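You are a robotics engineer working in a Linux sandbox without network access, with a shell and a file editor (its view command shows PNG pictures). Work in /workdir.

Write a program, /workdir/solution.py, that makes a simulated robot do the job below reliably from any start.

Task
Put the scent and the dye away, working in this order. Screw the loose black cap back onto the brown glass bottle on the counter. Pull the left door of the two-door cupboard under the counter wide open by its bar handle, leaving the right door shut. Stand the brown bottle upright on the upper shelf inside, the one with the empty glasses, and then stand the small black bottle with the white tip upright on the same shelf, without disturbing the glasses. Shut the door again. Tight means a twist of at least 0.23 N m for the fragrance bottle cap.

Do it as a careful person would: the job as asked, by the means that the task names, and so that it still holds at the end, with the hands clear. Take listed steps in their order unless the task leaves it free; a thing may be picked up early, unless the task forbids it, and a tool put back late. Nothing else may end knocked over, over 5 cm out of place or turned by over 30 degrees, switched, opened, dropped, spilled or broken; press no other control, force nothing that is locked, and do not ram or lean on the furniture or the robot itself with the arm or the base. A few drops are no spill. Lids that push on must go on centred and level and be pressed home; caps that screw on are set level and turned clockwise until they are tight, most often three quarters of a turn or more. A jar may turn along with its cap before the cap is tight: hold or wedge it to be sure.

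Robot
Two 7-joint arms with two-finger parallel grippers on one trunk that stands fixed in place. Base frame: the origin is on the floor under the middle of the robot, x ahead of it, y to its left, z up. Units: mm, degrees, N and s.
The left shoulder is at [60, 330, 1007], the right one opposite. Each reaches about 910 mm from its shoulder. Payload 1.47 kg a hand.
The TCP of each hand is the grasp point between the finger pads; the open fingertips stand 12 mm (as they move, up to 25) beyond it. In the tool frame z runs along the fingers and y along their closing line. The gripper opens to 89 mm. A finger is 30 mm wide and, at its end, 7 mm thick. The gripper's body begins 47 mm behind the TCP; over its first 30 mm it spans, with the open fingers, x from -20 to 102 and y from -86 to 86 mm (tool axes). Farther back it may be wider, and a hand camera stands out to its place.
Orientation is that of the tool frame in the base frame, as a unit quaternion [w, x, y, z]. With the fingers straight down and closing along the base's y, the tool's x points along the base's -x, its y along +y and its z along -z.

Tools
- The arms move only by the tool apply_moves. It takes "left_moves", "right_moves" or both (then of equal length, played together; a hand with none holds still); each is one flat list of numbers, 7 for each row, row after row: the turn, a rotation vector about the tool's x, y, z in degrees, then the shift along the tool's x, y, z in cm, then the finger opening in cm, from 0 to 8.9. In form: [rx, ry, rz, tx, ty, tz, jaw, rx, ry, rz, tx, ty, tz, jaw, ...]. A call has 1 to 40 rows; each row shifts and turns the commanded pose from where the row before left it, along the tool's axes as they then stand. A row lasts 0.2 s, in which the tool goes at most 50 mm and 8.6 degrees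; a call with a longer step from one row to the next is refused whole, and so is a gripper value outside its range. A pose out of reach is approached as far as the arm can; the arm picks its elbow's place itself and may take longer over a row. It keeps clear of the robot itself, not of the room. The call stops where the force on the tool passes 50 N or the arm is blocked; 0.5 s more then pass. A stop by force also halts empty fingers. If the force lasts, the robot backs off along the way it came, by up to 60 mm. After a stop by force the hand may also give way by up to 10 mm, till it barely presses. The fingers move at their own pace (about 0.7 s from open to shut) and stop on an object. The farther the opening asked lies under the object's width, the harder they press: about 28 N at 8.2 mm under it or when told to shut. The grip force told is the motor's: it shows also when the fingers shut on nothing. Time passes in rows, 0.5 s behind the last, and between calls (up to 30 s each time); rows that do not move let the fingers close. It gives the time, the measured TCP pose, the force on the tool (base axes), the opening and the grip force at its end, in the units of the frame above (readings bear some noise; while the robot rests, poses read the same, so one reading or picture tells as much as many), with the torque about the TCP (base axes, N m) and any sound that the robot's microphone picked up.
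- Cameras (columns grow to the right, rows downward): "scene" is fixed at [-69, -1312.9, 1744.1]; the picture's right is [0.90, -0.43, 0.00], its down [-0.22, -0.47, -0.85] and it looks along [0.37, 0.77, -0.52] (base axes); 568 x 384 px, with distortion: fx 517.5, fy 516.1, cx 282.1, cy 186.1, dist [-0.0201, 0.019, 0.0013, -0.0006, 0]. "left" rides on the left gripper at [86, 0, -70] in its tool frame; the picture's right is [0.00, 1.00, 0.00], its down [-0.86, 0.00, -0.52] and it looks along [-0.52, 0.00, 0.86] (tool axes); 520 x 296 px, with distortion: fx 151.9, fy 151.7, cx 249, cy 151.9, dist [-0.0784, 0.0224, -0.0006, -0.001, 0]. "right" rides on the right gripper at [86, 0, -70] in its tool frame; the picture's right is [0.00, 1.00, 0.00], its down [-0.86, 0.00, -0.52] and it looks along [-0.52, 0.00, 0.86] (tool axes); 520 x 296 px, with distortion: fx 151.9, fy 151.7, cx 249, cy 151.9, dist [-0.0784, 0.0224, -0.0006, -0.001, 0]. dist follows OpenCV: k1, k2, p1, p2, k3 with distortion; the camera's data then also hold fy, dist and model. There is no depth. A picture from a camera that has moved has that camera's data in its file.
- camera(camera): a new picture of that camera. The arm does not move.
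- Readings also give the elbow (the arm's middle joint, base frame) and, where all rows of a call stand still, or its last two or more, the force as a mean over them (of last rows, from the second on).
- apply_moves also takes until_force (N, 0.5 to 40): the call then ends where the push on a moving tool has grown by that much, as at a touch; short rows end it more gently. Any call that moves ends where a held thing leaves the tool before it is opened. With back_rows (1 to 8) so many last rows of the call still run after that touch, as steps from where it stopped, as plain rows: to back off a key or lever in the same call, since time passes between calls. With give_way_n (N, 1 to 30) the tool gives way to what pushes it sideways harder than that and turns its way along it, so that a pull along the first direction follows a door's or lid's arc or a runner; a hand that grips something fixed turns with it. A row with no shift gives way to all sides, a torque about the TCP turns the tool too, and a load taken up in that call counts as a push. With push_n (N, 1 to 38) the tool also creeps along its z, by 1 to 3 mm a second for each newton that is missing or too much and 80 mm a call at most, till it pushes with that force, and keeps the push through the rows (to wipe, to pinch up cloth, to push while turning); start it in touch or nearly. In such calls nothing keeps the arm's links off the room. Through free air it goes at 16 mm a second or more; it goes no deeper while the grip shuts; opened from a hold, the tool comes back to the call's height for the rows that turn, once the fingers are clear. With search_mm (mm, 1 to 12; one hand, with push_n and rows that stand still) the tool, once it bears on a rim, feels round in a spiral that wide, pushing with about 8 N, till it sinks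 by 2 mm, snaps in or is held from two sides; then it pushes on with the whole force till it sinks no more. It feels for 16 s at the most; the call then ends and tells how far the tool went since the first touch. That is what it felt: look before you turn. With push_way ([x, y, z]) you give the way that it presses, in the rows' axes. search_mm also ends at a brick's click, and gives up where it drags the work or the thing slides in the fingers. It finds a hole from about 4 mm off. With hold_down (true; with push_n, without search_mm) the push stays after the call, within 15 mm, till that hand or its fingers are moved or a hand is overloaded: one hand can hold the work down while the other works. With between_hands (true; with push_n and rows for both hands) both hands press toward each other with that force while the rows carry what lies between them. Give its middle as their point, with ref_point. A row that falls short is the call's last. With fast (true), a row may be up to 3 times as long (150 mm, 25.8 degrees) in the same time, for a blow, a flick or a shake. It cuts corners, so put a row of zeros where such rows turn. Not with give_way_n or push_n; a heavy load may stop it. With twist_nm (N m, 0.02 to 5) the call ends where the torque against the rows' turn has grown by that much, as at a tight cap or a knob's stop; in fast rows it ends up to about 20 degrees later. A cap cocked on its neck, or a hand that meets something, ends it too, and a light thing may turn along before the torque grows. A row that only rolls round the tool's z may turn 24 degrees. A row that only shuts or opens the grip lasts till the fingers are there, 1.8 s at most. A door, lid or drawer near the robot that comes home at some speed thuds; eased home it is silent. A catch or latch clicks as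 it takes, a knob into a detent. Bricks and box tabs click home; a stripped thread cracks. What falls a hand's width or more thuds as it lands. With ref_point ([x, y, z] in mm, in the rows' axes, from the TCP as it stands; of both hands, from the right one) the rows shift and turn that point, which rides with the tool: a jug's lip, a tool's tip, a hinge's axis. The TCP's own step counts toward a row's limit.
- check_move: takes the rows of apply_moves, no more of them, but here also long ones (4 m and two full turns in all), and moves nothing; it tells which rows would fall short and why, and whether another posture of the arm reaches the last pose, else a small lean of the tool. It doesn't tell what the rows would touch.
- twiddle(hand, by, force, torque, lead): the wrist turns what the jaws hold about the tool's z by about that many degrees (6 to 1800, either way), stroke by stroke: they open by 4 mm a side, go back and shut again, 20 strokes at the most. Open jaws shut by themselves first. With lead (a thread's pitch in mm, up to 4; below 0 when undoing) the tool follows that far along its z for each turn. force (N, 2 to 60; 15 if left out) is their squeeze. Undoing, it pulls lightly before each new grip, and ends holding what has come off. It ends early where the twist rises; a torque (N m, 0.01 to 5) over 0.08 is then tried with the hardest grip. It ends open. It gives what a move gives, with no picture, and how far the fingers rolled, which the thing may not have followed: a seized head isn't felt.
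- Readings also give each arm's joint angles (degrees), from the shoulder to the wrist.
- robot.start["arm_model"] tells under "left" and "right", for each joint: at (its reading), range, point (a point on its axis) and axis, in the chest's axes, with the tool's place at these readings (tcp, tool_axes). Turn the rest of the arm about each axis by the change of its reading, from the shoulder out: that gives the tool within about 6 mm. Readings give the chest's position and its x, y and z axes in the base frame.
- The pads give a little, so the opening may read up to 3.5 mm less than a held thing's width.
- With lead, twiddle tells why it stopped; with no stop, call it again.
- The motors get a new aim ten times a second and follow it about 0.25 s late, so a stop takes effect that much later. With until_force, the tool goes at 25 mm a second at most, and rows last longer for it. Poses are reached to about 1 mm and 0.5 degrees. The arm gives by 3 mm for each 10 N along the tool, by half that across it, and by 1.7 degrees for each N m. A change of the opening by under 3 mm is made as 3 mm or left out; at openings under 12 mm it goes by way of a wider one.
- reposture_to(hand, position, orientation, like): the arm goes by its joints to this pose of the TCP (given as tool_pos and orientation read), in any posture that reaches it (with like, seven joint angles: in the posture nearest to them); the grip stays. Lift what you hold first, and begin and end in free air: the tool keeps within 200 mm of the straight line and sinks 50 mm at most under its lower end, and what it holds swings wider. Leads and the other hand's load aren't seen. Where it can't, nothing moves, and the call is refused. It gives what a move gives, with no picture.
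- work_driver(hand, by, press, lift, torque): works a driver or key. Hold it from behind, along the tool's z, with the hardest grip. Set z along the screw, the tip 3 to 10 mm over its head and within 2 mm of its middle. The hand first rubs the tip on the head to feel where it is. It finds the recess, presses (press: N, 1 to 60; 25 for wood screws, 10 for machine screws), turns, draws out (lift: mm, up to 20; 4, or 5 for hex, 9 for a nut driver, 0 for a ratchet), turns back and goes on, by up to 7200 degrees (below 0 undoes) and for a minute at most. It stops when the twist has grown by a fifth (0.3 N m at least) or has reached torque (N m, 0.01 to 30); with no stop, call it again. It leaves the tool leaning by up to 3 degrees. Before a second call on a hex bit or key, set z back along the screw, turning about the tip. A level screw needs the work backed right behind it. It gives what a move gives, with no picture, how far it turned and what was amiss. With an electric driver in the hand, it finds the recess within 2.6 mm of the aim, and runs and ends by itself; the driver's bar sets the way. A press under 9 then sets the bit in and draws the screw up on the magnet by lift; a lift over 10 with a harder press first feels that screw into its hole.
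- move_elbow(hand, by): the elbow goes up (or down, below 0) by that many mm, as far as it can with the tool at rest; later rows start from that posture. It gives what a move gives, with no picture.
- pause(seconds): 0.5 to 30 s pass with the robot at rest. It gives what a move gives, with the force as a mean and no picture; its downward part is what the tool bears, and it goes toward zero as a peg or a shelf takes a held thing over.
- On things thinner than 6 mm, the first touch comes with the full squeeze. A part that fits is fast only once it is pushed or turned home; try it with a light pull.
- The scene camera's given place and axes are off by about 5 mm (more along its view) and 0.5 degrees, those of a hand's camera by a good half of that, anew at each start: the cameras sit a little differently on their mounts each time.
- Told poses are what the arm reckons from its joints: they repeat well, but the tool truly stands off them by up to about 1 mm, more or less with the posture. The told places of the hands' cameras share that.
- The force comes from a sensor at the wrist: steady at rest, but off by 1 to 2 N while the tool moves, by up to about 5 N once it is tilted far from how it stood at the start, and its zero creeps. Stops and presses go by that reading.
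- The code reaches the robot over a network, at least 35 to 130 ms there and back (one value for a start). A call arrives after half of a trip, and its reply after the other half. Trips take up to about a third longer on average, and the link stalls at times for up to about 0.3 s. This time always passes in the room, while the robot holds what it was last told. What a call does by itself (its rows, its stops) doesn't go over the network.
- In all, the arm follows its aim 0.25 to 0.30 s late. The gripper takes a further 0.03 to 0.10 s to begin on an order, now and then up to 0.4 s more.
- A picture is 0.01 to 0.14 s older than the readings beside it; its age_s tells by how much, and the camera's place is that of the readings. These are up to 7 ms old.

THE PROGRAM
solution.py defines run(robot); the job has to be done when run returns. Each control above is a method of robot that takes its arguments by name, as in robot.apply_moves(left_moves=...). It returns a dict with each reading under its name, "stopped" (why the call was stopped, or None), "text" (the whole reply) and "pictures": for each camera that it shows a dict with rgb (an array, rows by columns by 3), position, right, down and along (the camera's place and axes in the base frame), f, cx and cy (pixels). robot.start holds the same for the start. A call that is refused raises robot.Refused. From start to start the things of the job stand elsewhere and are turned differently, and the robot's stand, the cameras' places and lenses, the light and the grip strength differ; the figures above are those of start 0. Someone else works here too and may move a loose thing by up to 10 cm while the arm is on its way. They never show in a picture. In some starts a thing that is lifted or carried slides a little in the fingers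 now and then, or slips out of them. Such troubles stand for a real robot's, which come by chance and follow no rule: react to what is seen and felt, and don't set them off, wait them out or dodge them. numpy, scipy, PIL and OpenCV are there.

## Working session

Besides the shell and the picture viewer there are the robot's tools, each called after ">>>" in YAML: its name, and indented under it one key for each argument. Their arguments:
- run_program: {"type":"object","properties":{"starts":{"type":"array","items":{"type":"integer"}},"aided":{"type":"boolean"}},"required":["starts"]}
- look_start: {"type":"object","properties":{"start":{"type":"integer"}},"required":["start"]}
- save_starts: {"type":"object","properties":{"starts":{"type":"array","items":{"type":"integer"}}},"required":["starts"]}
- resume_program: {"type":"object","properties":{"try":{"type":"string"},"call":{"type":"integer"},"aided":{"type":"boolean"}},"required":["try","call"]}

Start 0 reads:
time_s: 0.0
left_tool_pos: [378.9, 98.9, 1192.7]
left_orientation: [0.0, -0.001, 1.0, 0.0]
left_force: [0.0, 0.0, 0.0]
left_wrist_torque: [0.0, 0.0, 0.0]
left_gripper_width: 88.8
left_grip_force: 0.1
left_joint angles: [41.0, -11.5, -4.3, 91.6, -0.8, 99.8, -143.1]
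left_elbow: [57.2, 338.0, 1304.9]
right_tool_pos: [342.5, -189.9, 1202.7]
right_orientation: [0.0, 0.0, 1.0, 0.0]
right_force: [0.0, 0.0, 0.0]
right_wrist_torque: [0.0, 0.0, 0.0]
right_gripper_width: 88.8
right_grip_force: 0.0
right_joint angles: [65.9, -28.8, -24.6, 101.1, -12.0, 105.2, -139.2]
right_elbow: [38.9, -430.0, 1287.1]
chest position: [-0.0, 0.1, 1007.0]
chest axes: [[1.0, -0.0002, 0.0], [0.0002, 1.0, 0.0], [0.0, 0.0, 1.0]]
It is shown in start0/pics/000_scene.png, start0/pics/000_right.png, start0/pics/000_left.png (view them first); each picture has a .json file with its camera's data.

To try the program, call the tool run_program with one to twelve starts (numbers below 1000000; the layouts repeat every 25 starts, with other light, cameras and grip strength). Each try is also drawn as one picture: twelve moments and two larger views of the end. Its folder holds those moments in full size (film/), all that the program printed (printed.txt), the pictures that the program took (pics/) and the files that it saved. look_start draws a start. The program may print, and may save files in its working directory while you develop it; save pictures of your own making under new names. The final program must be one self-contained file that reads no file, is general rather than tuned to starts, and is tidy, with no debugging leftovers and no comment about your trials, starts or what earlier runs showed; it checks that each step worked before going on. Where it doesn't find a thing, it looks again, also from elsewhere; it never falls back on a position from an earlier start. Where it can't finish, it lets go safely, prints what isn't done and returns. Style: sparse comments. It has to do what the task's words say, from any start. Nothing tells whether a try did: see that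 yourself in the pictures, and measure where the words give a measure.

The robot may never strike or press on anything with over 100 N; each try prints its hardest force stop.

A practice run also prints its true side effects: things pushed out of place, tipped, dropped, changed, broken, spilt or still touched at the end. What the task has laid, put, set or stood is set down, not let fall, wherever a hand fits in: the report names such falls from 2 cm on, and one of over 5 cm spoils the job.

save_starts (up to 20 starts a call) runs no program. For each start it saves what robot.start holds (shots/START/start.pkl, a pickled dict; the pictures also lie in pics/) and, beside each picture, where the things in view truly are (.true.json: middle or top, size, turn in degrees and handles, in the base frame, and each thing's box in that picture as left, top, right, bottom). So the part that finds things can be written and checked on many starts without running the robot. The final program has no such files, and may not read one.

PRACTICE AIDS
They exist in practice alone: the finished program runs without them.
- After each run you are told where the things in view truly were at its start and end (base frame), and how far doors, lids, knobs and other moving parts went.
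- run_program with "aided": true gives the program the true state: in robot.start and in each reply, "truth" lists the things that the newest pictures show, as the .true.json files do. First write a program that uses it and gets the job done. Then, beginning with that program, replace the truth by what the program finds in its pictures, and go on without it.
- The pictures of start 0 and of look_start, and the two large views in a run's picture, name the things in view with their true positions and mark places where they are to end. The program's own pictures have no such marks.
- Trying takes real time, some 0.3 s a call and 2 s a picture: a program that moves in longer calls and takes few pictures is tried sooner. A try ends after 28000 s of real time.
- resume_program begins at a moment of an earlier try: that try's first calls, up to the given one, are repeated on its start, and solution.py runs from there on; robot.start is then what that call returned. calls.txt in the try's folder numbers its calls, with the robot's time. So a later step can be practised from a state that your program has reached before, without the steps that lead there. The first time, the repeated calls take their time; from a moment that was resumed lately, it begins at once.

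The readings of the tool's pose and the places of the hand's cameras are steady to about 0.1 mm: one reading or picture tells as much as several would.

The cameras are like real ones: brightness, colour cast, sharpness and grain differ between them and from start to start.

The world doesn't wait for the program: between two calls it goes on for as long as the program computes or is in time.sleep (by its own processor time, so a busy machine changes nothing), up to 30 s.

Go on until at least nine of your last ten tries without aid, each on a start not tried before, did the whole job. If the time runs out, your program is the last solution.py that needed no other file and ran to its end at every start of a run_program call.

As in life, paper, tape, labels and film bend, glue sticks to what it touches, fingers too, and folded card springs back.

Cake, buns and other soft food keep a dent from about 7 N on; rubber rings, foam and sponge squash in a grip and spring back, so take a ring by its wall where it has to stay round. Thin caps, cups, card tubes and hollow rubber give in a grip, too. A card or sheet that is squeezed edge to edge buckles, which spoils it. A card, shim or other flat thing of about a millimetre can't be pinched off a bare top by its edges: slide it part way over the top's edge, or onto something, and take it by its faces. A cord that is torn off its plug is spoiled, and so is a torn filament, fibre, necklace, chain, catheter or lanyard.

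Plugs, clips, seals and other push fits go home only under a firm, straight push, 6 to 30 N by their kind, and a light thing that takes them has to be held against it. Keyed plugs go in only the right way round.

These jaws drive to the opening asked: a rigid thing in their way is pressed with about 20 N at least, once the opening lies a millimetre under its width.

```bash
cd /workdir; ls -laR . | head -50; cat start0/pics/*.json; nproc; free -g; python3 -c "import cv2, numpy, scipy; print(cv2.__version__, numpy.__version__, scipy.__version__)"
```

```text
.:
total 16
drwxr-xr-x  4 agent agent 4096 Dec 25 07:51 .
drwxr-xr-x 22 root  root  4096 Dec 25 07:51 ..
drwxr-xr-x  2 agent agent 4096 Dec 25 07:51 pics
drwxr-xr-x  3 agent agent 4096 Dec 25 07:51 start0

./pics:
total 8
drwxr-xr-x 2 agent agent 4096 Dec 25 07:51 .
drwxr-xr-x 4 agent agent 4096 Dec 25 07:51 ..

./start0:
total 12
drwxr-xr-x 3 agent agent 4096 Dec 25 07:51 .
drwxr-xr-x 4 agent agent 4096 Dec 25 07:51 ..
drwxr-xr-x 2 agent agent 4096 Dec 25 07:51 pics

./start0/pics:
total 740
drwxr-xr-x 2 agent agent   4096 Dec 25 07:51 .
drwxr-xr-x 3 agent agent   4096 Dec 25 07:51 ..
-rw-r--r-- 1 agent agent    271 Jan  1  1970 000_left.json
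-rw-r--r-- 1 agent agent 188364 Jan  1  1970 000_left.png
-rw-r--r-- 1 agent agent    272 Jan  1  1970 000_right.json
-rw-r--r-- 1 agent agent 238236 Jan  1  1970 000_right.png
-rw-r--r-- 1 agent agent    274 Jan  1  1970 000_scene.json
-rw-r--r-- 1 agent agent 305500 Jan  1  1970 000_scene.png
{"position": [293.4, 98.8, 1261.7], "right": [-0.0024, 1.0, -0.0007], "down": [0.8562, 0.0024, 0.5167], "along": [0.5167, 0.0006, -0.8562], "f": 151.9, "cx": 249.0, "cy": 151.9, "fy": 151.7, "dist": [-0.0784, 0.0224, -0.0006, -0.001, 0], "model": "radial", "age_s": 0.02}{"position": [255.6, -189.7, 1272.6], "right": [-0.0002, 1.0, 0.0004], "down": [0.856, -0.0001, 0.5171], "along": [0.5171, 0.0005, -0.856], "f": 151.9, "cx": 249.0, "cy": 151.9, "fy": 151.7, "dist": [-0.0784, 0.0224, -0.0006, -0.001, 0], "model": "radial", "age_s": 0.043}{"position": [-69.0, -1312.9, 1744.1], "right": [0.9036, -0.4283, 0.0], "down": [-0.224, -0.4726, -0.8524], "along": [0.3651, 0.7702, -0.523], "f": 517.5, "cx": 282.1, "cy": 186.1, "fy": 516.1, "dist": [-0.0201, 0.019, 0.0013, -0.0006, 0], "model": "radial", "age_s": 0.069}2
               total        used        free      shared  buff/cache   available
Mem:               3           0           3           0           0           3
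Swap:              0           0           0
4.12.0 2.3.5 1.16.1
```

View /workdir/start0/pics/000_scene.png

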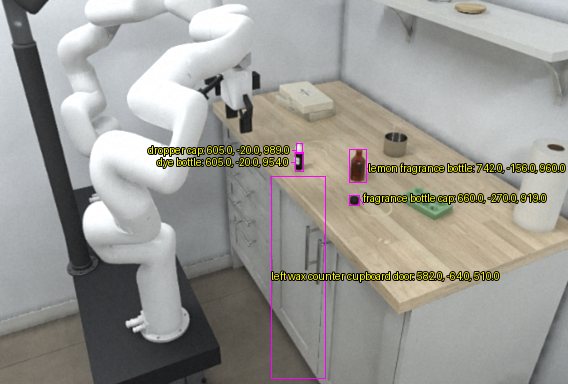

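View /workdir/start0/pics/000_right.png

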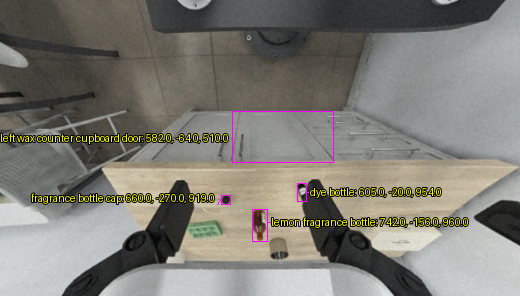

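View /workdir/start0/pics/000_left.png

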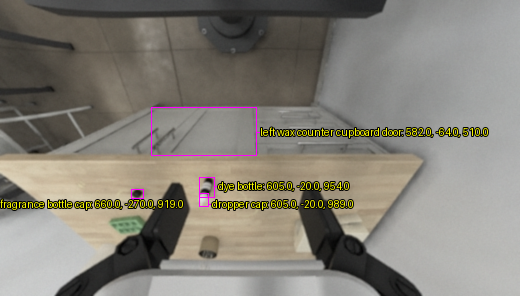

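>>> save_starts:
  starts: [0,1,2,3,4,5,6,7,8,9,10,11]

```text
shots/0: start.pkl, pics/000_scene.true.json, pics/000_right.true.json, pics/000_left.true.json
shots/1: start.pkl, pics/000_scene.true.json, pics/000_right.true.json, pics/000_left.true.json
shots/2: start.pkl, pics/000_scene.true.json, pics/000_right.true.json, pics/000_left.true.json
shots/3: start.pkl, pics/000_scene.true.json, pics/000_right.true.json, pics/000_left.true.json
shots/4: start.pkl, pics/000_scene.true.json, pics/000_right.true.json, pics/000_left.true.json
shots/5: start.pkl, pics/000_scene.true.json, pics/000_right.true.json, pics/000_left.true.json
shots/6: start.pkl, pics/000_scene.true.json, pics/000_right.true.json, pics/000_left.true.json
shots/7: start.pkl, pics/000_scene.true.json, pics/000_right.true.json, pics/000_left.true.json
shots/8: start.pkl, pics/000_scene.true.json, pics/000_right.true.json, pics/000_left.true.json
shots/9: start.pkl, pics/000_scene.true.json, pics/000_right.true.json, pics/000_left.true.json
shots/10: start.pkl, pics/000_scene.true.json, pics/000_right.true.json, pics/000_left.true.json
shots/11: start.pkl, pics/000_scene.true.json, pics/000_right.true.json, pics/000_left.true.json
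```

```bash
cd /workdir; ls -R shots/0; cat shots/0/pics/000_scene.true.json; echo; cat shots/0/pics/000_right.true.json; python3 -c "
import pickle, numpy as np
d=pickle.load(open('shots/0/start.pkl','rb'))
for k,v in d.items():
    if k=='pictures':
        for c,p in v.items():
            print(c,{a:(b if a!='rgb' else (b.shape,b.dtype)) for a,b in p.items()})
    else: print(k,':',v)
"
```

```text
shots/0:
pics
start.pkl

shots/0/pics:
000_left.json
000_left.png
000_left.true.json
000_right.json
000_right.png
000_right.true.json
000_scene.json
000_scene.png
000_scene.true.json
{"time_s": 0.0, "things": [{"name": "lemon fragrance bottle", "centre": [742.0, -156.0, 960.0], "size": [47.0, 47.0, 100.0], "yaw": 164.0, "tilt": 0, "foot_top_z": [910.0, 1010.0], "box": [349, 149, 366, 182]}, {"name": "left wax counter cupboard door", "centre": [582.0, -64.0, 510.0], "handles": [[535.0, -220.0, 746.0]], "moves": "turns", "axis": [0.0, 0.0, -1.0], "pivot": [573.0, 129.0, 509.0], "now": 0.0, "shut_open": [0.0, 94.0], "box": [271, 176, 325, 378]}, {"name": "dye bottle", "centre": [605.0, -20.0, 954.0], "size": [28.0, 28.0, 89.0], "yaw": -90.0, "tilt": 0, "foot_top_z": [910.0, 999.0], "box": [295, 152, 303, 171]}, {"name": "dropper cap", "centre": [605.0, -20.0, 989.0], "size": [22.0, 22.0, 32.0], "yaw": -90.0, "tilt": 0, "foot_top_z": [973.0, 1005.0], "box": [296, 143, 302, 153]}, {"name": "fragrance bottle cap", "centre": [660.0, -270.0, 919.0], "size": [28.0, 28.0, 18.0], "yaw": -90.0, "tilt": 0, "foot_top_z": [910.0, 927.0], "box": [349, 195, 359, 205]}]}
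{"time_s": 0.0, "things": [{"name": "lemon fragrance bottle", "centre": [742.0, -156.0, 960.0], "size": [47.0, 47.0, 100.0], "yaw": 164.0, "tilt": 0, "foot_top_z": [910.0, 1010.0], "box": [252, 209, 267, 241]}, {"name": "left wax counter cupboard door", "centre": [582.0, -64.0, 510.0], "handles": [[535.0, -220.0, 746.0]], "moves": "turns", "axis": [0.0, 0.0, -1.0], "pivot": [573.0, 129.0, 509.0], "now": 0.0, "shut_open": [0.0, 94.0], "box": [232, 111, 333, 162]}, {"name": "dye bottle", "centre": [605.0, -20.0, 954.0], "size": [28.0, 28.0, 89.0], "yaw": -90.0, "tilt": 0, "foot_top_z": [910.0, 999.0], "box": [297, 183, 306, 201]}, {"name": "dropper cap", "centre": [605.0, -20.0, 989.0], "size": [22.0, 22.0, 32.0], "yaw": -90.0, "tilt": 0, "foot_top_z": [973.0, 1005.0]}, {"name": "fragrance bottle cap", "centre": [660.0, -270.0, 919.0], "size": [28.0, 28.0, 18.0], "yaw": -90.0, "tilt": 0, "foot_top_z": [910.0, 927.0], "box": [221, 195, 230, 204]}]}stopped : None
text : time_s: 0.0
left_tool_pos: [378.9, 98.9, 1192.7]
left_orientation: [0.0, -0.001, 1.0, 0.0]
left_force: [0.0, 0.0, 0.0]
left_wrist_torque: [0.0, 0.0, 0.0]
left_gripper_width: 88.8
left_grip_force: 0.1
left_joint angles: [41.0, -11.5, -4.3, 91.6, -0.8, 99.8, -143.1]
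left_elbow: [57.2, 338.0, 1304.9]
right_tool_pos: [342.5, -189.9, 1202.7]
right_orientation: [0.0, 0.0, 1.0, 0.0]
right_force: [0.0, 0.0, 0.0]
right_wrist_torque: [0.0, 0.0, 0.0]
right_gripper_width: 88.8
right_grip_force: 0.0
right_joint angles: [65.9, -28.8, -24.6, 101.1, -12.0, 105.2, -139.2]
right_elbow: [38.9, -430.0, 1287.1]
chest position: [-0.0, 0.1, 1007.0]
chest axes: [[1.0, -0.0002, 0.0], [0.0002, 1.0, 0.0], [0.0, 0.0, 1.0]]
time_s : 0.0
left_tool_pos : [378.9, 98.9, 1192.7]
left_orientation : [0.0, -0.001, 1.0, 0.0]
left_force : [0.0, 0.0, 0.0]
left_wrist_torque : [0.0, 0.0, 0.0]
left_gripper_width : 88.8
left_grip_force : 0.1
left_joint angles : [41.0, -11.5, -4.3, 91.6, -0.8, 99.8, -143.1]
left_elbow : [57.2, 338.0, 1304.9]
right_tool_pos : [342.5, -189.9, 1202.7]
right_orientation : [0.0, 0.0, 1.0, 0.0]
right_force : [0.0, 0.0, 0.0]
right_wrist_torque : [0.0, 0.0, 0.0]
right_gripper_width : 88.8
right_grip_force : 0.0
right_joint angles : [65.9, -28.8, -24.6, 101.1, -12.0, 105.2, -139.2]
right_elbow : [38.9, -430.0, 1287.1]
chest position : [-0.0, 0.1, 1007.0]
chest axes : [[1.0, -0.0002, 0.0], [0.0002, 1.0, 0.0], [0.0, 0.0, 1.0]]
scene {'position': array([  -69. , -1312.9,  1744.1]), 'right': array([ 0.9036, -0.4283,  0.    ]), 'down': array([-0.224 , -0.4726, -0.8524]), 'along': array([ 0.3651,  0.7702, -0.523 ]), 'f': 517.5, 'cx': 282.1, 'cy': 186.1, 'fy': 516.1, 'dist': array([-0.0201,  0.019 ,  0.0013, -0.0006,  0.    ]), 'model': 'radial', 'age_s': 0.069, 'rgb': ((384, 568, 3), dtype('uint8'))}
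right {'position': array([ 255.6, -189.7, 1272.6]), 'right': array([-2.e-04,  1.e+00,  4.e-04]), 'down': array([ 8.560e-01, -1.000e-04,  5.171e-01]), 'along': array([ 5.171e-01,  5.000e-04, -8.560e-01]), 'f': 151.9, 'cx': 249.0, 'cy': 151.9, 'fy': 151.7, 'dist': array([-0.0784,  0.0224, -0.0006, -0.001 ,  0.    ]), 'model': 'radial', 'age_s': 0.043, 'rgb': ((296, 520, 3), dtype('uint8'))}
left {'position': array([ 293.4,   98.8, 1261.7]), 'right': array([-2.4e-03,  1.0e+00, -7.0e-04]), 'down': array([0.8562, 0.0024, 0.5167]), 'along': array([ 5.167e-01,  6.000e-04, -8.562e-01]), 'f': 151.9, 'cx': 249.0, 'cy': 151.9, 'fy': 151.7, 'dist': array([-0.0784,  0.0224, -0.0006, -0.001 ,  0.    ]), 'model': 'radial', 'age_s': 0.02, 'rgb': ((296, 520, 3), dtype('uint8'))}
arm_model : {'left': {'at': [41.05, -11.48, -4.25, 91.63, -0.83, 99.78, -143.11], 'range': [[-175.0, 175.0], [-116.0, 118.0], [-175.0, 175.0], [-3.0, 181.0], [-175.0, 175.0], [-95.0, 178.0], [-175.0, 175.0]], 'point': [[60.0, 330.0, 0.0], [60.0, 330.0, 0.0], [16.0, 368.3, 287.1], [57.3, 337.5, 297.6], [317.9, 144.5, 432.3], [317.9, 144.5, 432.3], [378.8, 99.0, 335.4]], 'axis': [[0.0, 0.0, -1.0], [0.6567, 0.7542, 0.0], [0.1501, -0.1307, -0.98], [0.6, 0.7998, -0.0148], [-0.7897, 0.5893, -0.1705], [0.5981, 0.8014, -0.0005], [-0.0002, 0.0008, 1.0]], 'slides': [False, False, False, False, False, False, False], 'tcp': [378.8, 98.9, 185.6], 'tool_axes': [[-1.0, -0.0027, -0.0002], [-0.0027, 1.0, -0.0008], [0.0002, -0.0008, -1.0]]}, 'right': {'at': [65.86, -28.84, -24.63, 101.08, -12.03, 105.18, -139.22], 'range': [[-175.0, 175.0], [-116.0, 118.0], [-175.0, 175.0], [-3.0, 181.0], [-175.0, 175.0], [-95.0, 178.0], [-175.0, 175.0]], 'point': [[60.0, -330.0, 0.0], [60.0, -330.0, 0.0], [2.2, -459.0, 256.7], [39.3, -429.8, 279.7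], [285.0, -239.0, 442.5], [285.0, -239.0, 442.5], [342.6, -189.4, 345.5]], 'axis': [[0.0, 0.0, 1.0], [-0.9126, 0.4089, 0.0], [-0.1973, -0.4402, 0.876], [-0.6802, 0.7049, 0.2011], [0.7307, 0.6304, 0.2619], [-0.6532, 0.7571, 0.0], [0.0001, 0.0, -1.0]], 'slides': [False, False, False, False, False, False, False], 'tcp': [342.6, -189.4, 195.7], 'tool_axes': [[-1.0, -0.0001, -0.0001], [-0.0001, 1.0, 0.0], [0.0001, 0.0, -1.0]]}}
```

>>> save_starts:
  starts: [12,13,14,15,16,17,18,19,20,21,22,23,24]

```text
shots/12: start.pkl, pics/000_scene.true.json, pics/000_right.true.json, pics/000_left.true.json
shots/13: start.pkl, pics/000_scene.true.json, pics/000_right.true.json, pics/000_left.true.json
shots/14: start.pkl, pics/000_scene.true.json, pics/000_right.true.json, pics/000_left.true.json
shots/15: start.pkl, pics/000_scene.true.json, pics/000_right.true.json, pics/000_left.true.json
shots/16: start.pkl, pics/000_scene.true.json, pics/000_right.true.json, pics/000_left.true.json
shots/17: start.pkl, pics/000_scene.true.json, pics/000_right.true.json, pics/000_left.true.json
shots/18: start.pkl, pics/000_scene.true.json, pics/000_right.true.json, pics/000_left.true.json
shots/19: start.pkl, pics/000_scene.true.json, pics/000_right.true.json, pics/000_left.true.json
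shots/20: start.pkl, pics/000_scene.true.json, pics/000_right.true.json, pics/000_left.true.json
shots/21: start.pkl, pics/000_scene.true.json, pics/000_right.true.json, pics/000_left.true.json
shots/22: start.pkl, pics/000_scene.true.json, pics/000_right.true.json, pics/000_left.true.json
shots/23: start.pkl, pics/000_scene.true.json, pics/000_right.true.json, pics/000_left.true.json
shots/24: start.pkl, pics/000_scene.true.json, pics/000_right.true.json, pics/000_left.true.json
```

```bash
cd /workdir; mkdir -p dev; cat > dev/list.py <<'E'
import pickle, json, numpy as np
from PIL import Image
for s in range(25):
    d=pickle.load(open(f'shots/{s}/start.pkl','rb'))
    T={}
    for c in ['scene','right','left']:
        for t in json.load(open(f'shots/{s}/pics/000_{c}.true.json'))['things']:
            T.setdefault(t['name'],t)
    print(s,'L',d['left_tool_pos'],'R',d['right_tool_pos'],'chest',d['chest position'], 'scene',d['pictures']['scene']['position'], d['pictures']['scene']['rgb'].shape, d['pictures']['left']['rgb'].shape,d['pictures']['left']['f'])
    for n,t in T.items():
        print('    ',n,t['centre'],t.get('size'),t.get('foot_top_z'),t.get('handles',''),t.get('pivot',''),t.get('shut_open',''))
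ims=[Image.open(f'shots/{s}/pics/000_scene.png').convert('RGB').resize((568,384)) for s in range(25)]
for k in range(3):
    M=Image.new('RGB',(568*3,384*3))
    for i,im in enumerate(ims[k*9:k*9+9]): M.paste(im,((i%3)*568,(i//3)*384))
    M.save(f'dev/m{k}.png')
E
python3 dev/list.py
```

```text
0 L [378.9, 98.9, 1192.7] R [342.5, -189.9, 1202.7] chest [-0.0, 0.1, 1007.0] scene [  -69.  -1312.9  1744.1] (384, 568, 3) (296, 520, 3) 151.9
     lemon fragrance bottle [742.0, -156.0, 960.0] [47.0, 47.0, 100.0] [910.0, 1010.0]   
     left wax counter cupboard door [582.0, -64.0, 510.0] None None [[535.0, -220.0, 746.0]] [573.0, 129.0, 509.0] [0.0, 94.0]
     dye bottle [605.0, -20.0, 954.0] [28.0, 28.0, 89.0] [910.0, 999.0]   
     dropper cap [605.0, -20.0, 989.0] [22.0, 22.0, 32.0] [973.0, 1005.0]   
     fragrance bottle cap [660.0, -270.0, 919.0] [28.0, 28.0, 18.0] [910.0, 927.0]   
1 L [364.5, 143.3, 1198.2] R [278.2, -158.9, 1281.7] chest [-0.2, 0.1, 1007.0] scene [  209.1 -1041.7  1594.6] (384, 568, 3) (296, 520, 3) 151.9
     lemon fragrance bottle [783.0, -77.0, 960.0] [47.0, 47.0, 100.0] [910.0, 1010.0]   
     left wax counter cupboard door [632.0, -14.0, 510.0] None None [[585.0, -170.0, 746.0]] [623.0, 179.0, 509.0] [0.0, 94.0]
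     dye bottle [710.0, 63.0, 954.0] [28.0, 28.0, 89.0] [910.0, 999.0]   
     dropper cap [710.0, 63.0, 989.0] [22.0, 22.0, 32.0] [973.0, 1005.0]   
2 L [297.2, 119.4, 1295.6] R [365.7, -141.2, 1226.1] chest [-0.1, 0.0, 1007.2] scene [  281.9 -1142.   1470.1] (384, 568, 3) (296, 520, 3) 151.9
     lemon fragrance bottle [565.0, 49.0, 960.0] [47.0, 47.0, 100.0] [910.0, 1010.0]   
     left wax counter cupboard door [582.0, 36.0, 510.0] None None [[535.0, -120.0, 746.0]] [573.0, 229.0, 509.0] [0.0, 94.0]
     dye bottle [717.0, 80.0, 954.0] [28.0, 28.0, 89.0] [910.0, 999.0]   
     fragrance bottle cap [660.0, -170.0, 919.0] [28.0, 28.0, 18.0] [910.0, 927.0]   
3 L [355.2, 164.6, 1220.8] R [349.9, -176.2, 1246.4] chest [-0.1, -0.1, 1007.0] scene [ 252.8 -886.3 1663.1] (384, 568, 3) (296, 520, 3) 151.9
     lemon fragrance bottle [799.0, -125.0, 960.0] [47.0, 47.0, 100.0] [910.0, 1010.0]   
     left wax counter cupboard door [632.0, 86.0, 510.0] None None [[585.0, -70.0, 746.0]] [623.0, 279.0, 509.0] [0.0, 94.0]
     dye bottle [758.0, 130.0, 954.0] [28.0, 28.0, 89.0] [910.0, 999.0]   
4 L [357.1, 160.7, 1216.3] R [352.6, -171.5, 1213.9] chest [0.1, -0.0, 1006.9] scene [  273.8 -1130.1  1449.3] (384, 568, 3) (296, 520, 3) 151.9
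     lemon fragrance bottle [621.0, -80.0, 960.0] [47.0, 47.0, 100.0] [910.0, 1010.0]   
     left wax counter cupboard door [582.0, 36.0, 510.0] None None [[535.0, -120.0, 746.0]] [573.0, 229.0, 509.0] [0.0, 94.0]
     dye bottle [716.0, 80.0, 954.0] [28.0, 28.0, 89.0] [910.0, 999.0]   
     fragrance bottle cap [660.0, -170.0, 919.0] [28.0, 28.0, 18.0] [910.0, 927.0]   
     dropper cap [716.0, 80.0, 989.0] [22.0, 22.0, 32.0] [973.0, 1005.0]   
5 L [316.3, 458.2, 1224.9] R [318.7, 35.8, 1166.4] chest [0.1, -0.1, 1007.1] scene [ 734.8 -696.5 1464.4] (384, 568, 3) (296, 520, 3) 151.9
     lemon fragrance bottle [794.0, 555.0, 960.0] [47.0, 47.0, 100.0] [910.0, 1010.0]   
     left wax counter cupboard door [598.0, 437.0, 510.0] None None [[675.0, 294.0, 746.0]] [455.0, 568.0, 509.0] [0.0, 94.0]
     dye bottle [710.0, 611.0, 954.0] [28.0, 28.0, 89.0] [910.0, 999.0]   
6 L [383.2, 79.5, 1165.9] R [317.1, -229.8, 1292.9] chest [0.1, -0.1, 1007.0] scene [  118.4 -1028.2  1549.5] (384, 568, 3) (296, 520, 3) 151.9
     lemon fragrance bottle [645.0, -240.0, 960.0] [47.0, 47.0, 100.0] [910.0, 1010.0]   
     left wax counter cupboard door [632.0, -14.0, 510.0] None None [[585.0, -170.0, 746.0]] [623.0, 179.0, 509.0] [0.0, 94.0]
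     dye bottle [710.0, -163.0, 954.0] [28.0, 28.0, 89.0] [910.0, 999.0]   
     dropper cap [710.0, -163.0, 989.0] [22.0, 22.0, 32.0] [973.0, 1005.0]   
7 L [352.8, 169.5, 1263.6] R [365.1, -144.1, 1212.1] chest [0.1, 0.1, 1007.0] scene [ 308.3  559.1 1751.8] (384, 568, 3) (296, 520, 3) 151.9
     lemon fragrance bottle [801.0, 54.0, 960.0] [47.0, 47.0, 100.0] [910.0, 1010.0]   
     left wax counter cupboard door [532.0, -14.0, 510.0] None None [[485.0, -170.0, 746.0]] [523.0, 179.0, 509.0] [0.0, 94.0]
     dye bottle [610.0, 131.0, 954.0] [28.0, 28.0, 89.0] [910.0, 999.0]   
     dropper cap [610.0, 131.0, 989.0] [22.0, 22.0, 32.0] [973.0, 1005.0]   
     fragrance bottle cap [610.0, -220.0, 919.0] [28.0, 28.0, 18.0] [910.0, 927.0]   
8 L [370.4, 126.7, 1188.9] R [357.3, -160.2, 1202.7] chest [-0.1, -0.1, 1007.0] scene [   12.2 -1056.7  1442.7] (384, 568, 3) (296, 520, 3) 151.9
     lemon fragrance bottle [835.0, 66.0, 960.0] [47.0, 47.0, 100.0] [910.0, 1010.0]   
     left wax counter cupboard door [632.0, -64.0, 510.0] None None [[585.0, -220.0, 746.0]] [623.0, 129.0, 509.0] [0.0, 94.0]
     dye bottle [747.0, -20.0, 954.0] [28.0, 28.0, 89.0] [910.0, 999.0]   
9 L [353.3, 169.4, 1208.1] R [267.5, -538.5, 1273.0] chest [-0.0, -0.1, 1007.2] scene [  413.1 -1030.5  1659.7] (384, 568, 3) (296, 520, 3) 151.9
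     lemon fragrance bottle [722.0, -126.0, 960.0] [47.0, 47.0, 100.0] [910.0, 1010.0]   
     left wax counter cupboard door [582.0, 36.0, 510.0] None None [[535.0, -120.0, 746.0]] [573.0, 229.0, 509.0] [0.0, 94.0]
     dye bottle [611.0, 80.0, 954.0] [28.0, 28.0, 89.0] [910.0, 999.0]   
     dropper cap [611.0, 80.0, 989.0] [22.0, 22.0, 32.0] [973.0, 1005.0]   
10 L [347.5, 181.0, 1240.6] R [363.2, -145.7, 1204.8] chest [0.1, -0.1, 1007.1] scene [   83.3 -1014.7  1455.7] (384, 568, 3) (296, 520, 3) 151.9
     lemon fragrance bottle [868.0, -14.0, 960.0] [47.0, 47.0, 100.0] [910.0, 1010.0]   
     left wax counter cupboard door [532.0, 87.0, 510.0] None None [[485.0, -70.0, 746.0]] [523.0, 279.0, 509.0] [0.0, 94.0]
     dye bottle [610.0, 83.0, 954.0] [28.0, 28.0, 89.0] [910.0, 999.0]   
     fragrance bottle cap [610.0, -120.0, 919.0] [28.0, 28.0, 18.0] [910.0, 927.0]   
     dropper cap [610.0, 83.0, 989.0] [22.0, 22.0, 32.0] [973.0, 1005.0]   
11 L [311.5, 74.7, 1266.2] R [281.9, -152.2, 1289.4] chest [0.0, -0.1, 1007.1] scene [  87.  -810.5 1802.4] (384, 568, 3) (296, 520, 3) 151.9
     lemon fragrance bottle [791.0, -137.0, 960.0] [47.0, 47.0, 100.0] [910.0, 1010.0]   
     left wax counter cupboard door [582.0, -64.0, 510.0] None None [[535.0, -220.0, 746.0]] [573.0, 129.0, 509.0] [0.0, 94.0]
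     dye bottle [660.0, 166.0, 954.0] [28.0, 28.0, 89.0] [910.0, 999.0]   
12 L [383.6, 79.9, 1165.9] R [293.0, -655.3, 1192.8] chest [-0.2, -0.1, 1007.0] scene [  461.3 -1101.7  1635.2] (384, 568, 3) (296, 520, 3) 151.9
     lemon fragrance bottle [651.0, -342.0, 960.0] [47.0, 47.0, 100.0] [910.0, 1010.0]   
     left wax counter cupboard door [632.0, -14.0, 510.0] None None [[585.0, -170.0, 746.0]] [623.0, 179.0, 509.0] [0.0, 94.0]
     dye bottle [710.0, -32.0, 954.0] [28.0, 28.0, 89.0] [910.0, 999.0]   
     dropper cap [710.0, -32.0, 989.0] [22.0, 22.0, 32.0] [973.0, 1005.0]   
13 L [373.8, 117.3, 1193.6] R [344.8, -184.6, 1191.8] chest [0.1, 0.1, 1007.0] scene [  31.6 -973.7 2091.2] (384, 568, 3) (296, 520, 3) 151.9
     lemon fragrance bottle [662.0, -41.0, 960.0] [47.0, 47.0, 100.0] [910.0, 1010.0]   
     left wax counter cupboard door [532.0, -13.0, 510.0] None None [[485.0, -170.0, 746.0]] [523.0, 179.0, 509.0] [0.0, 94.0]
     dye bottle [679.0, 30.0, 954.0] [28.0, 28.0, 89.0] [910.0, 999.0]   
     dropper cap [679.0, 30.0, 989.0] [22.0, 22.0, 32.0] [973.0, 1005.0]   
     fragrance bottle cap [610.0, -220.0, 919.0] [28.0, 28.0, 18.0] [910.0, 927.0]   
14 L [340.2, 193.3, 1243.6] R [370.9, -125.8, 1226.5] chest [-0.0, -0.1, 1007.1] scene [  62.3 -908.7 1608. ] (384, 568, 3) (296, 520, 3) 151.9
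     lemon fragrance bottle [909.0, 134.0, 960.0] [47.0, 47.0, 100.0] [910.0, 1010.0]   
     left wax counter cupboard door [632.0, -14.0, 510.0] None None [[585.0, -170.0, 746.0]] [623.0, 179.0, 509.0] [0.0, 94.0]
     dye bottle [710.0, 130.0, 954.0] [28.0, 28.0, 89.0] [910.0, 999.0]   
15 L [316.0, 53.1, 1265.6] R [293.4, -655.5, 1219.0] chest [0.1, 0.1, 1007.0] scene [ 428.9  519.  1718.2] (384, 568, 3) (296, 520, 3) 151.9
     lemon fragrance bottle [676.0, -356.0, 960.0] [47.0, 47.0, 100.0] [910.0, 1010.0]   
     left wax counter cupboard door [632.0, -14.0, 510.0] None None [[585.0, -170.0, 746.0]] [623.0, 179.0, 509.0] [0.0, 94.0]
     dye bottle [710.0, -24.0, 954.0] [28.0, 28.0, 89.0] [910.0, 999.0]   
16 L [344.7, 186.4, 1255.4] R [348.9, -177.6, 1239.9] chest [0.1, -0.0, 1007.0] scene [  33.1 -932.9 1501.9] (384, 568, 3) (296, 520, 3) 151.9
     lemon fragrance bottle [881.0, -25.0, 960.0] [47.0, 47.0, 100.0] [910.0, 1010.0]   
     left wax counter cupboard door [632.0, 36.0, 510.0] None None [[585.0, -120.0, 746.0]] [623.0, 229.0, 509.0] [0.0, 94.0]
     dye bottle [679.0, 80.0, 954.0] [28.0, 28.0, 89.0] [910.0, 999.0]   
     dropper cap [679.0, 80.0, 989.0] [22.0, 22.0, 32.0] [973.0, 1005.0]   
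17 L [319.9, -19.4, 1207.6] R [266.3, -287.6, 1264.7] chest [-0.0, -0.0, 1006.8] scene [-541.8 -862.1 1581. ] (384, 568, 3) (296, 520, 3) 151.9
     lemon fragrance bottle [468.0, -823.0, 960.0] [47.0, 47.0, 100.0] [910.0, 1010.0]   
     left wax counter cupboard door [508.0, -527.0, 510.0] None None [[364.0, -604.0, 746.0]] [638.0, -384.0, 509.0] [0.0, 94.0]
     dye bottle [678.0, -636.0, 954.0] [28.0, 28.0, 89.0] [910.0, 999.0]   
18 L [307.8, 88.0, 1264.8] R [348.1, -179.4, 1199.4] chest [0.0, 0.2, 1006.8] scene [ 105.1  506.6 1682. ] (384, 568, 3) (296, 520, 3) 151.9
     lemon fragrance bottle [736.0, -106.0, 960.0] [47.0, 47.0, 100.0] [910.0, 1010.0]   
     left wax counter cupboard door [632.0, 36.0, 510.0] None None [[585.0, -120.0, 746.0]] [623.0, 229.0, 509.0] [0.0, 94.0]
     dye bottle [759.0, 80.0, 954.0] [28.0, 28.0, 89.0] [910.0, 999.0]   
19 L [365.9, 140.3, 1225.2] R [330.2, -209.5, 1238.6] chest [0.2, 0.0, 1007.0] scene [ 371.6 -852.4 1768.3] (384, 568, 3) (296, 520, 3) 151.9
     lemon fragrance bottle [718.0, -239.0, 960.0] [47.0, 47.0, 100.0] [910.0, 1010.0]   
     left wax counter cupboard door [682.0, 37.0, 510.0] None None [[635.0, -120.0, 746.0]] [673.0, 229.0, 509.0] [0.0, 94.0]
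     dye bottle [760.0, 39.0, 954.0] [28.0, 28.0, 89.0] [910.0, 999.0]   
20 L [367.1, 136.3, 1222.2] R [353.6, -167.4, 1201.6] chest [0.2, 0.1, 1006.9] scene [ -208.9 -1186.2  1661.6] (384, 568, 3) (296, 520, 3) 151.9
     lemon fragrance bottle [646.0, -44.0, 960.0] [47.0, 47.0, 100.0] [910.0, 1010.0]   
     left wax counter cupboard door [632.0, -14.0, 510.0] None None [[585.0, -170.0, 746.0]] [623.0, 179.0, 509.0] [0.0, 94.0]
     dye bottle [623.0, 30.0, 954.0] [28.0, 28.0, 89.0] [910.0, 999.0]   
     dropper cap [623.0, 30.0, 989.0] [22.0, 22.0, 32.0] [973.0, 1005.0]   
21 L [270.0, 172.2, 1291.1] R [310.6, -80.5, 1283.6] chest [0.1, -0.0, 1006.9] scene [  72.3 -831.7 1607. ] (384, 568, 3) (296, 520, 3) 151.9
     lemon fragrance bottle [647.0, 126.0, 960.0] [47.0, 47.0, 100.0] [910.0, 1010.0]   
     left wax counter cupboard door [582.0, 136.0, 510.0] None None [[535.0, -20.0, 746.0]] [573.0, 329.0, 509.0] [0.0, 94.0]
     dye bottle [709.0, 180.0, 954.0] [28.0, 28.0, 89.0] [910.0, 999.0]   
22 L [375.6, 109.5, 1186.9] R [343.3, -188.1, 1224.2] chest [0.0, -0.2, 1006.7] scene [ 179.1 -878.  1781.2] (384, 568, 3) (296, 520, 3) 151.9
     lemon fragrance bottle [656.0, -84.0, 960.0] [47.0, 47.0, 100.0] [910.0, 1010.0]   
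     left wax counter cupboard door [582.0, -63.0, 510.0] None None [[535.0, -220.0, 746.0]] [573.0, 129.0, 509.0] [0.0, 94.0]
     dye bottle [553.0, -20.0, 954.0] [28.0, 28.0, 89.0] [910.0, 999.0]   
     dropper cap [553.0, -20.0, 989.0] [22.0, 22.0, 32.0] [973.0, 1005.0]   
     fragrance bottle cap [660.0, -270.0, 919.0] [28.0, 28.0, 18.0] [910.0, 927.0]   
23 L [365.4, 141.0, 1247.8] R [371.0, -125.2, 1211.1] chest [0.0, -0.3, 1006.9] scene [  73.1 -983.5 1494.7] (384, 568, 3) (296, 520, 3) 151.9
     lemon fragrance bottle [855.0, -69.0, 960.0] [47.0, 47.0, 100.0] [910.0, 1010.0]   
     left wax counter cupboard door [532.0, 86.0, 510.0] None None [[485.0, -70.0, 746.0]] [523.0, 279.0, 509.0] [0.0, 94.0]
     dye bottle [610.0, 86.0, 954.0] [28.0, 28.0, 89.0] [910.0, 999.0]   
     dropper cap [610.0, 86.0, 989.0] [22.0, 22.0, 32.0] [973.0, 1005.0]   
     fragrance bottle cap [610.0, -120.0, 919.0] [28.0, 28.0, 18.0] [910.0, 927.0]   
24 L [376.7, 108.1, 1212.9] R [337.5, -198.4, 1197.5] chest [0.0, 0.1, 1007.0] scene [ 358.6  521.  1756.8] (384, 568, 3) (296, 520, 3) 151.9
     lemon fragrance bottle [701.0, -83.0, 960.0] [47.0, 47.0, 100.0] [910.0, 1010.0]   
     left wax counter cupboard door [632.0, -13.0, 510.0] None None [[585.0, -170.0, 746.0]] [623.0, 179.0, 509.0] [0.0, 94.0]
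     dye bottle [649.0, 30.0, 954.0] [28.0, 28.0, 89.0] [910.0, 999.0]   
     dropper cap [649.0, 30.0, 989.0] [22.0, 22.0, 32.0] [973.0, 1005.0]   
```

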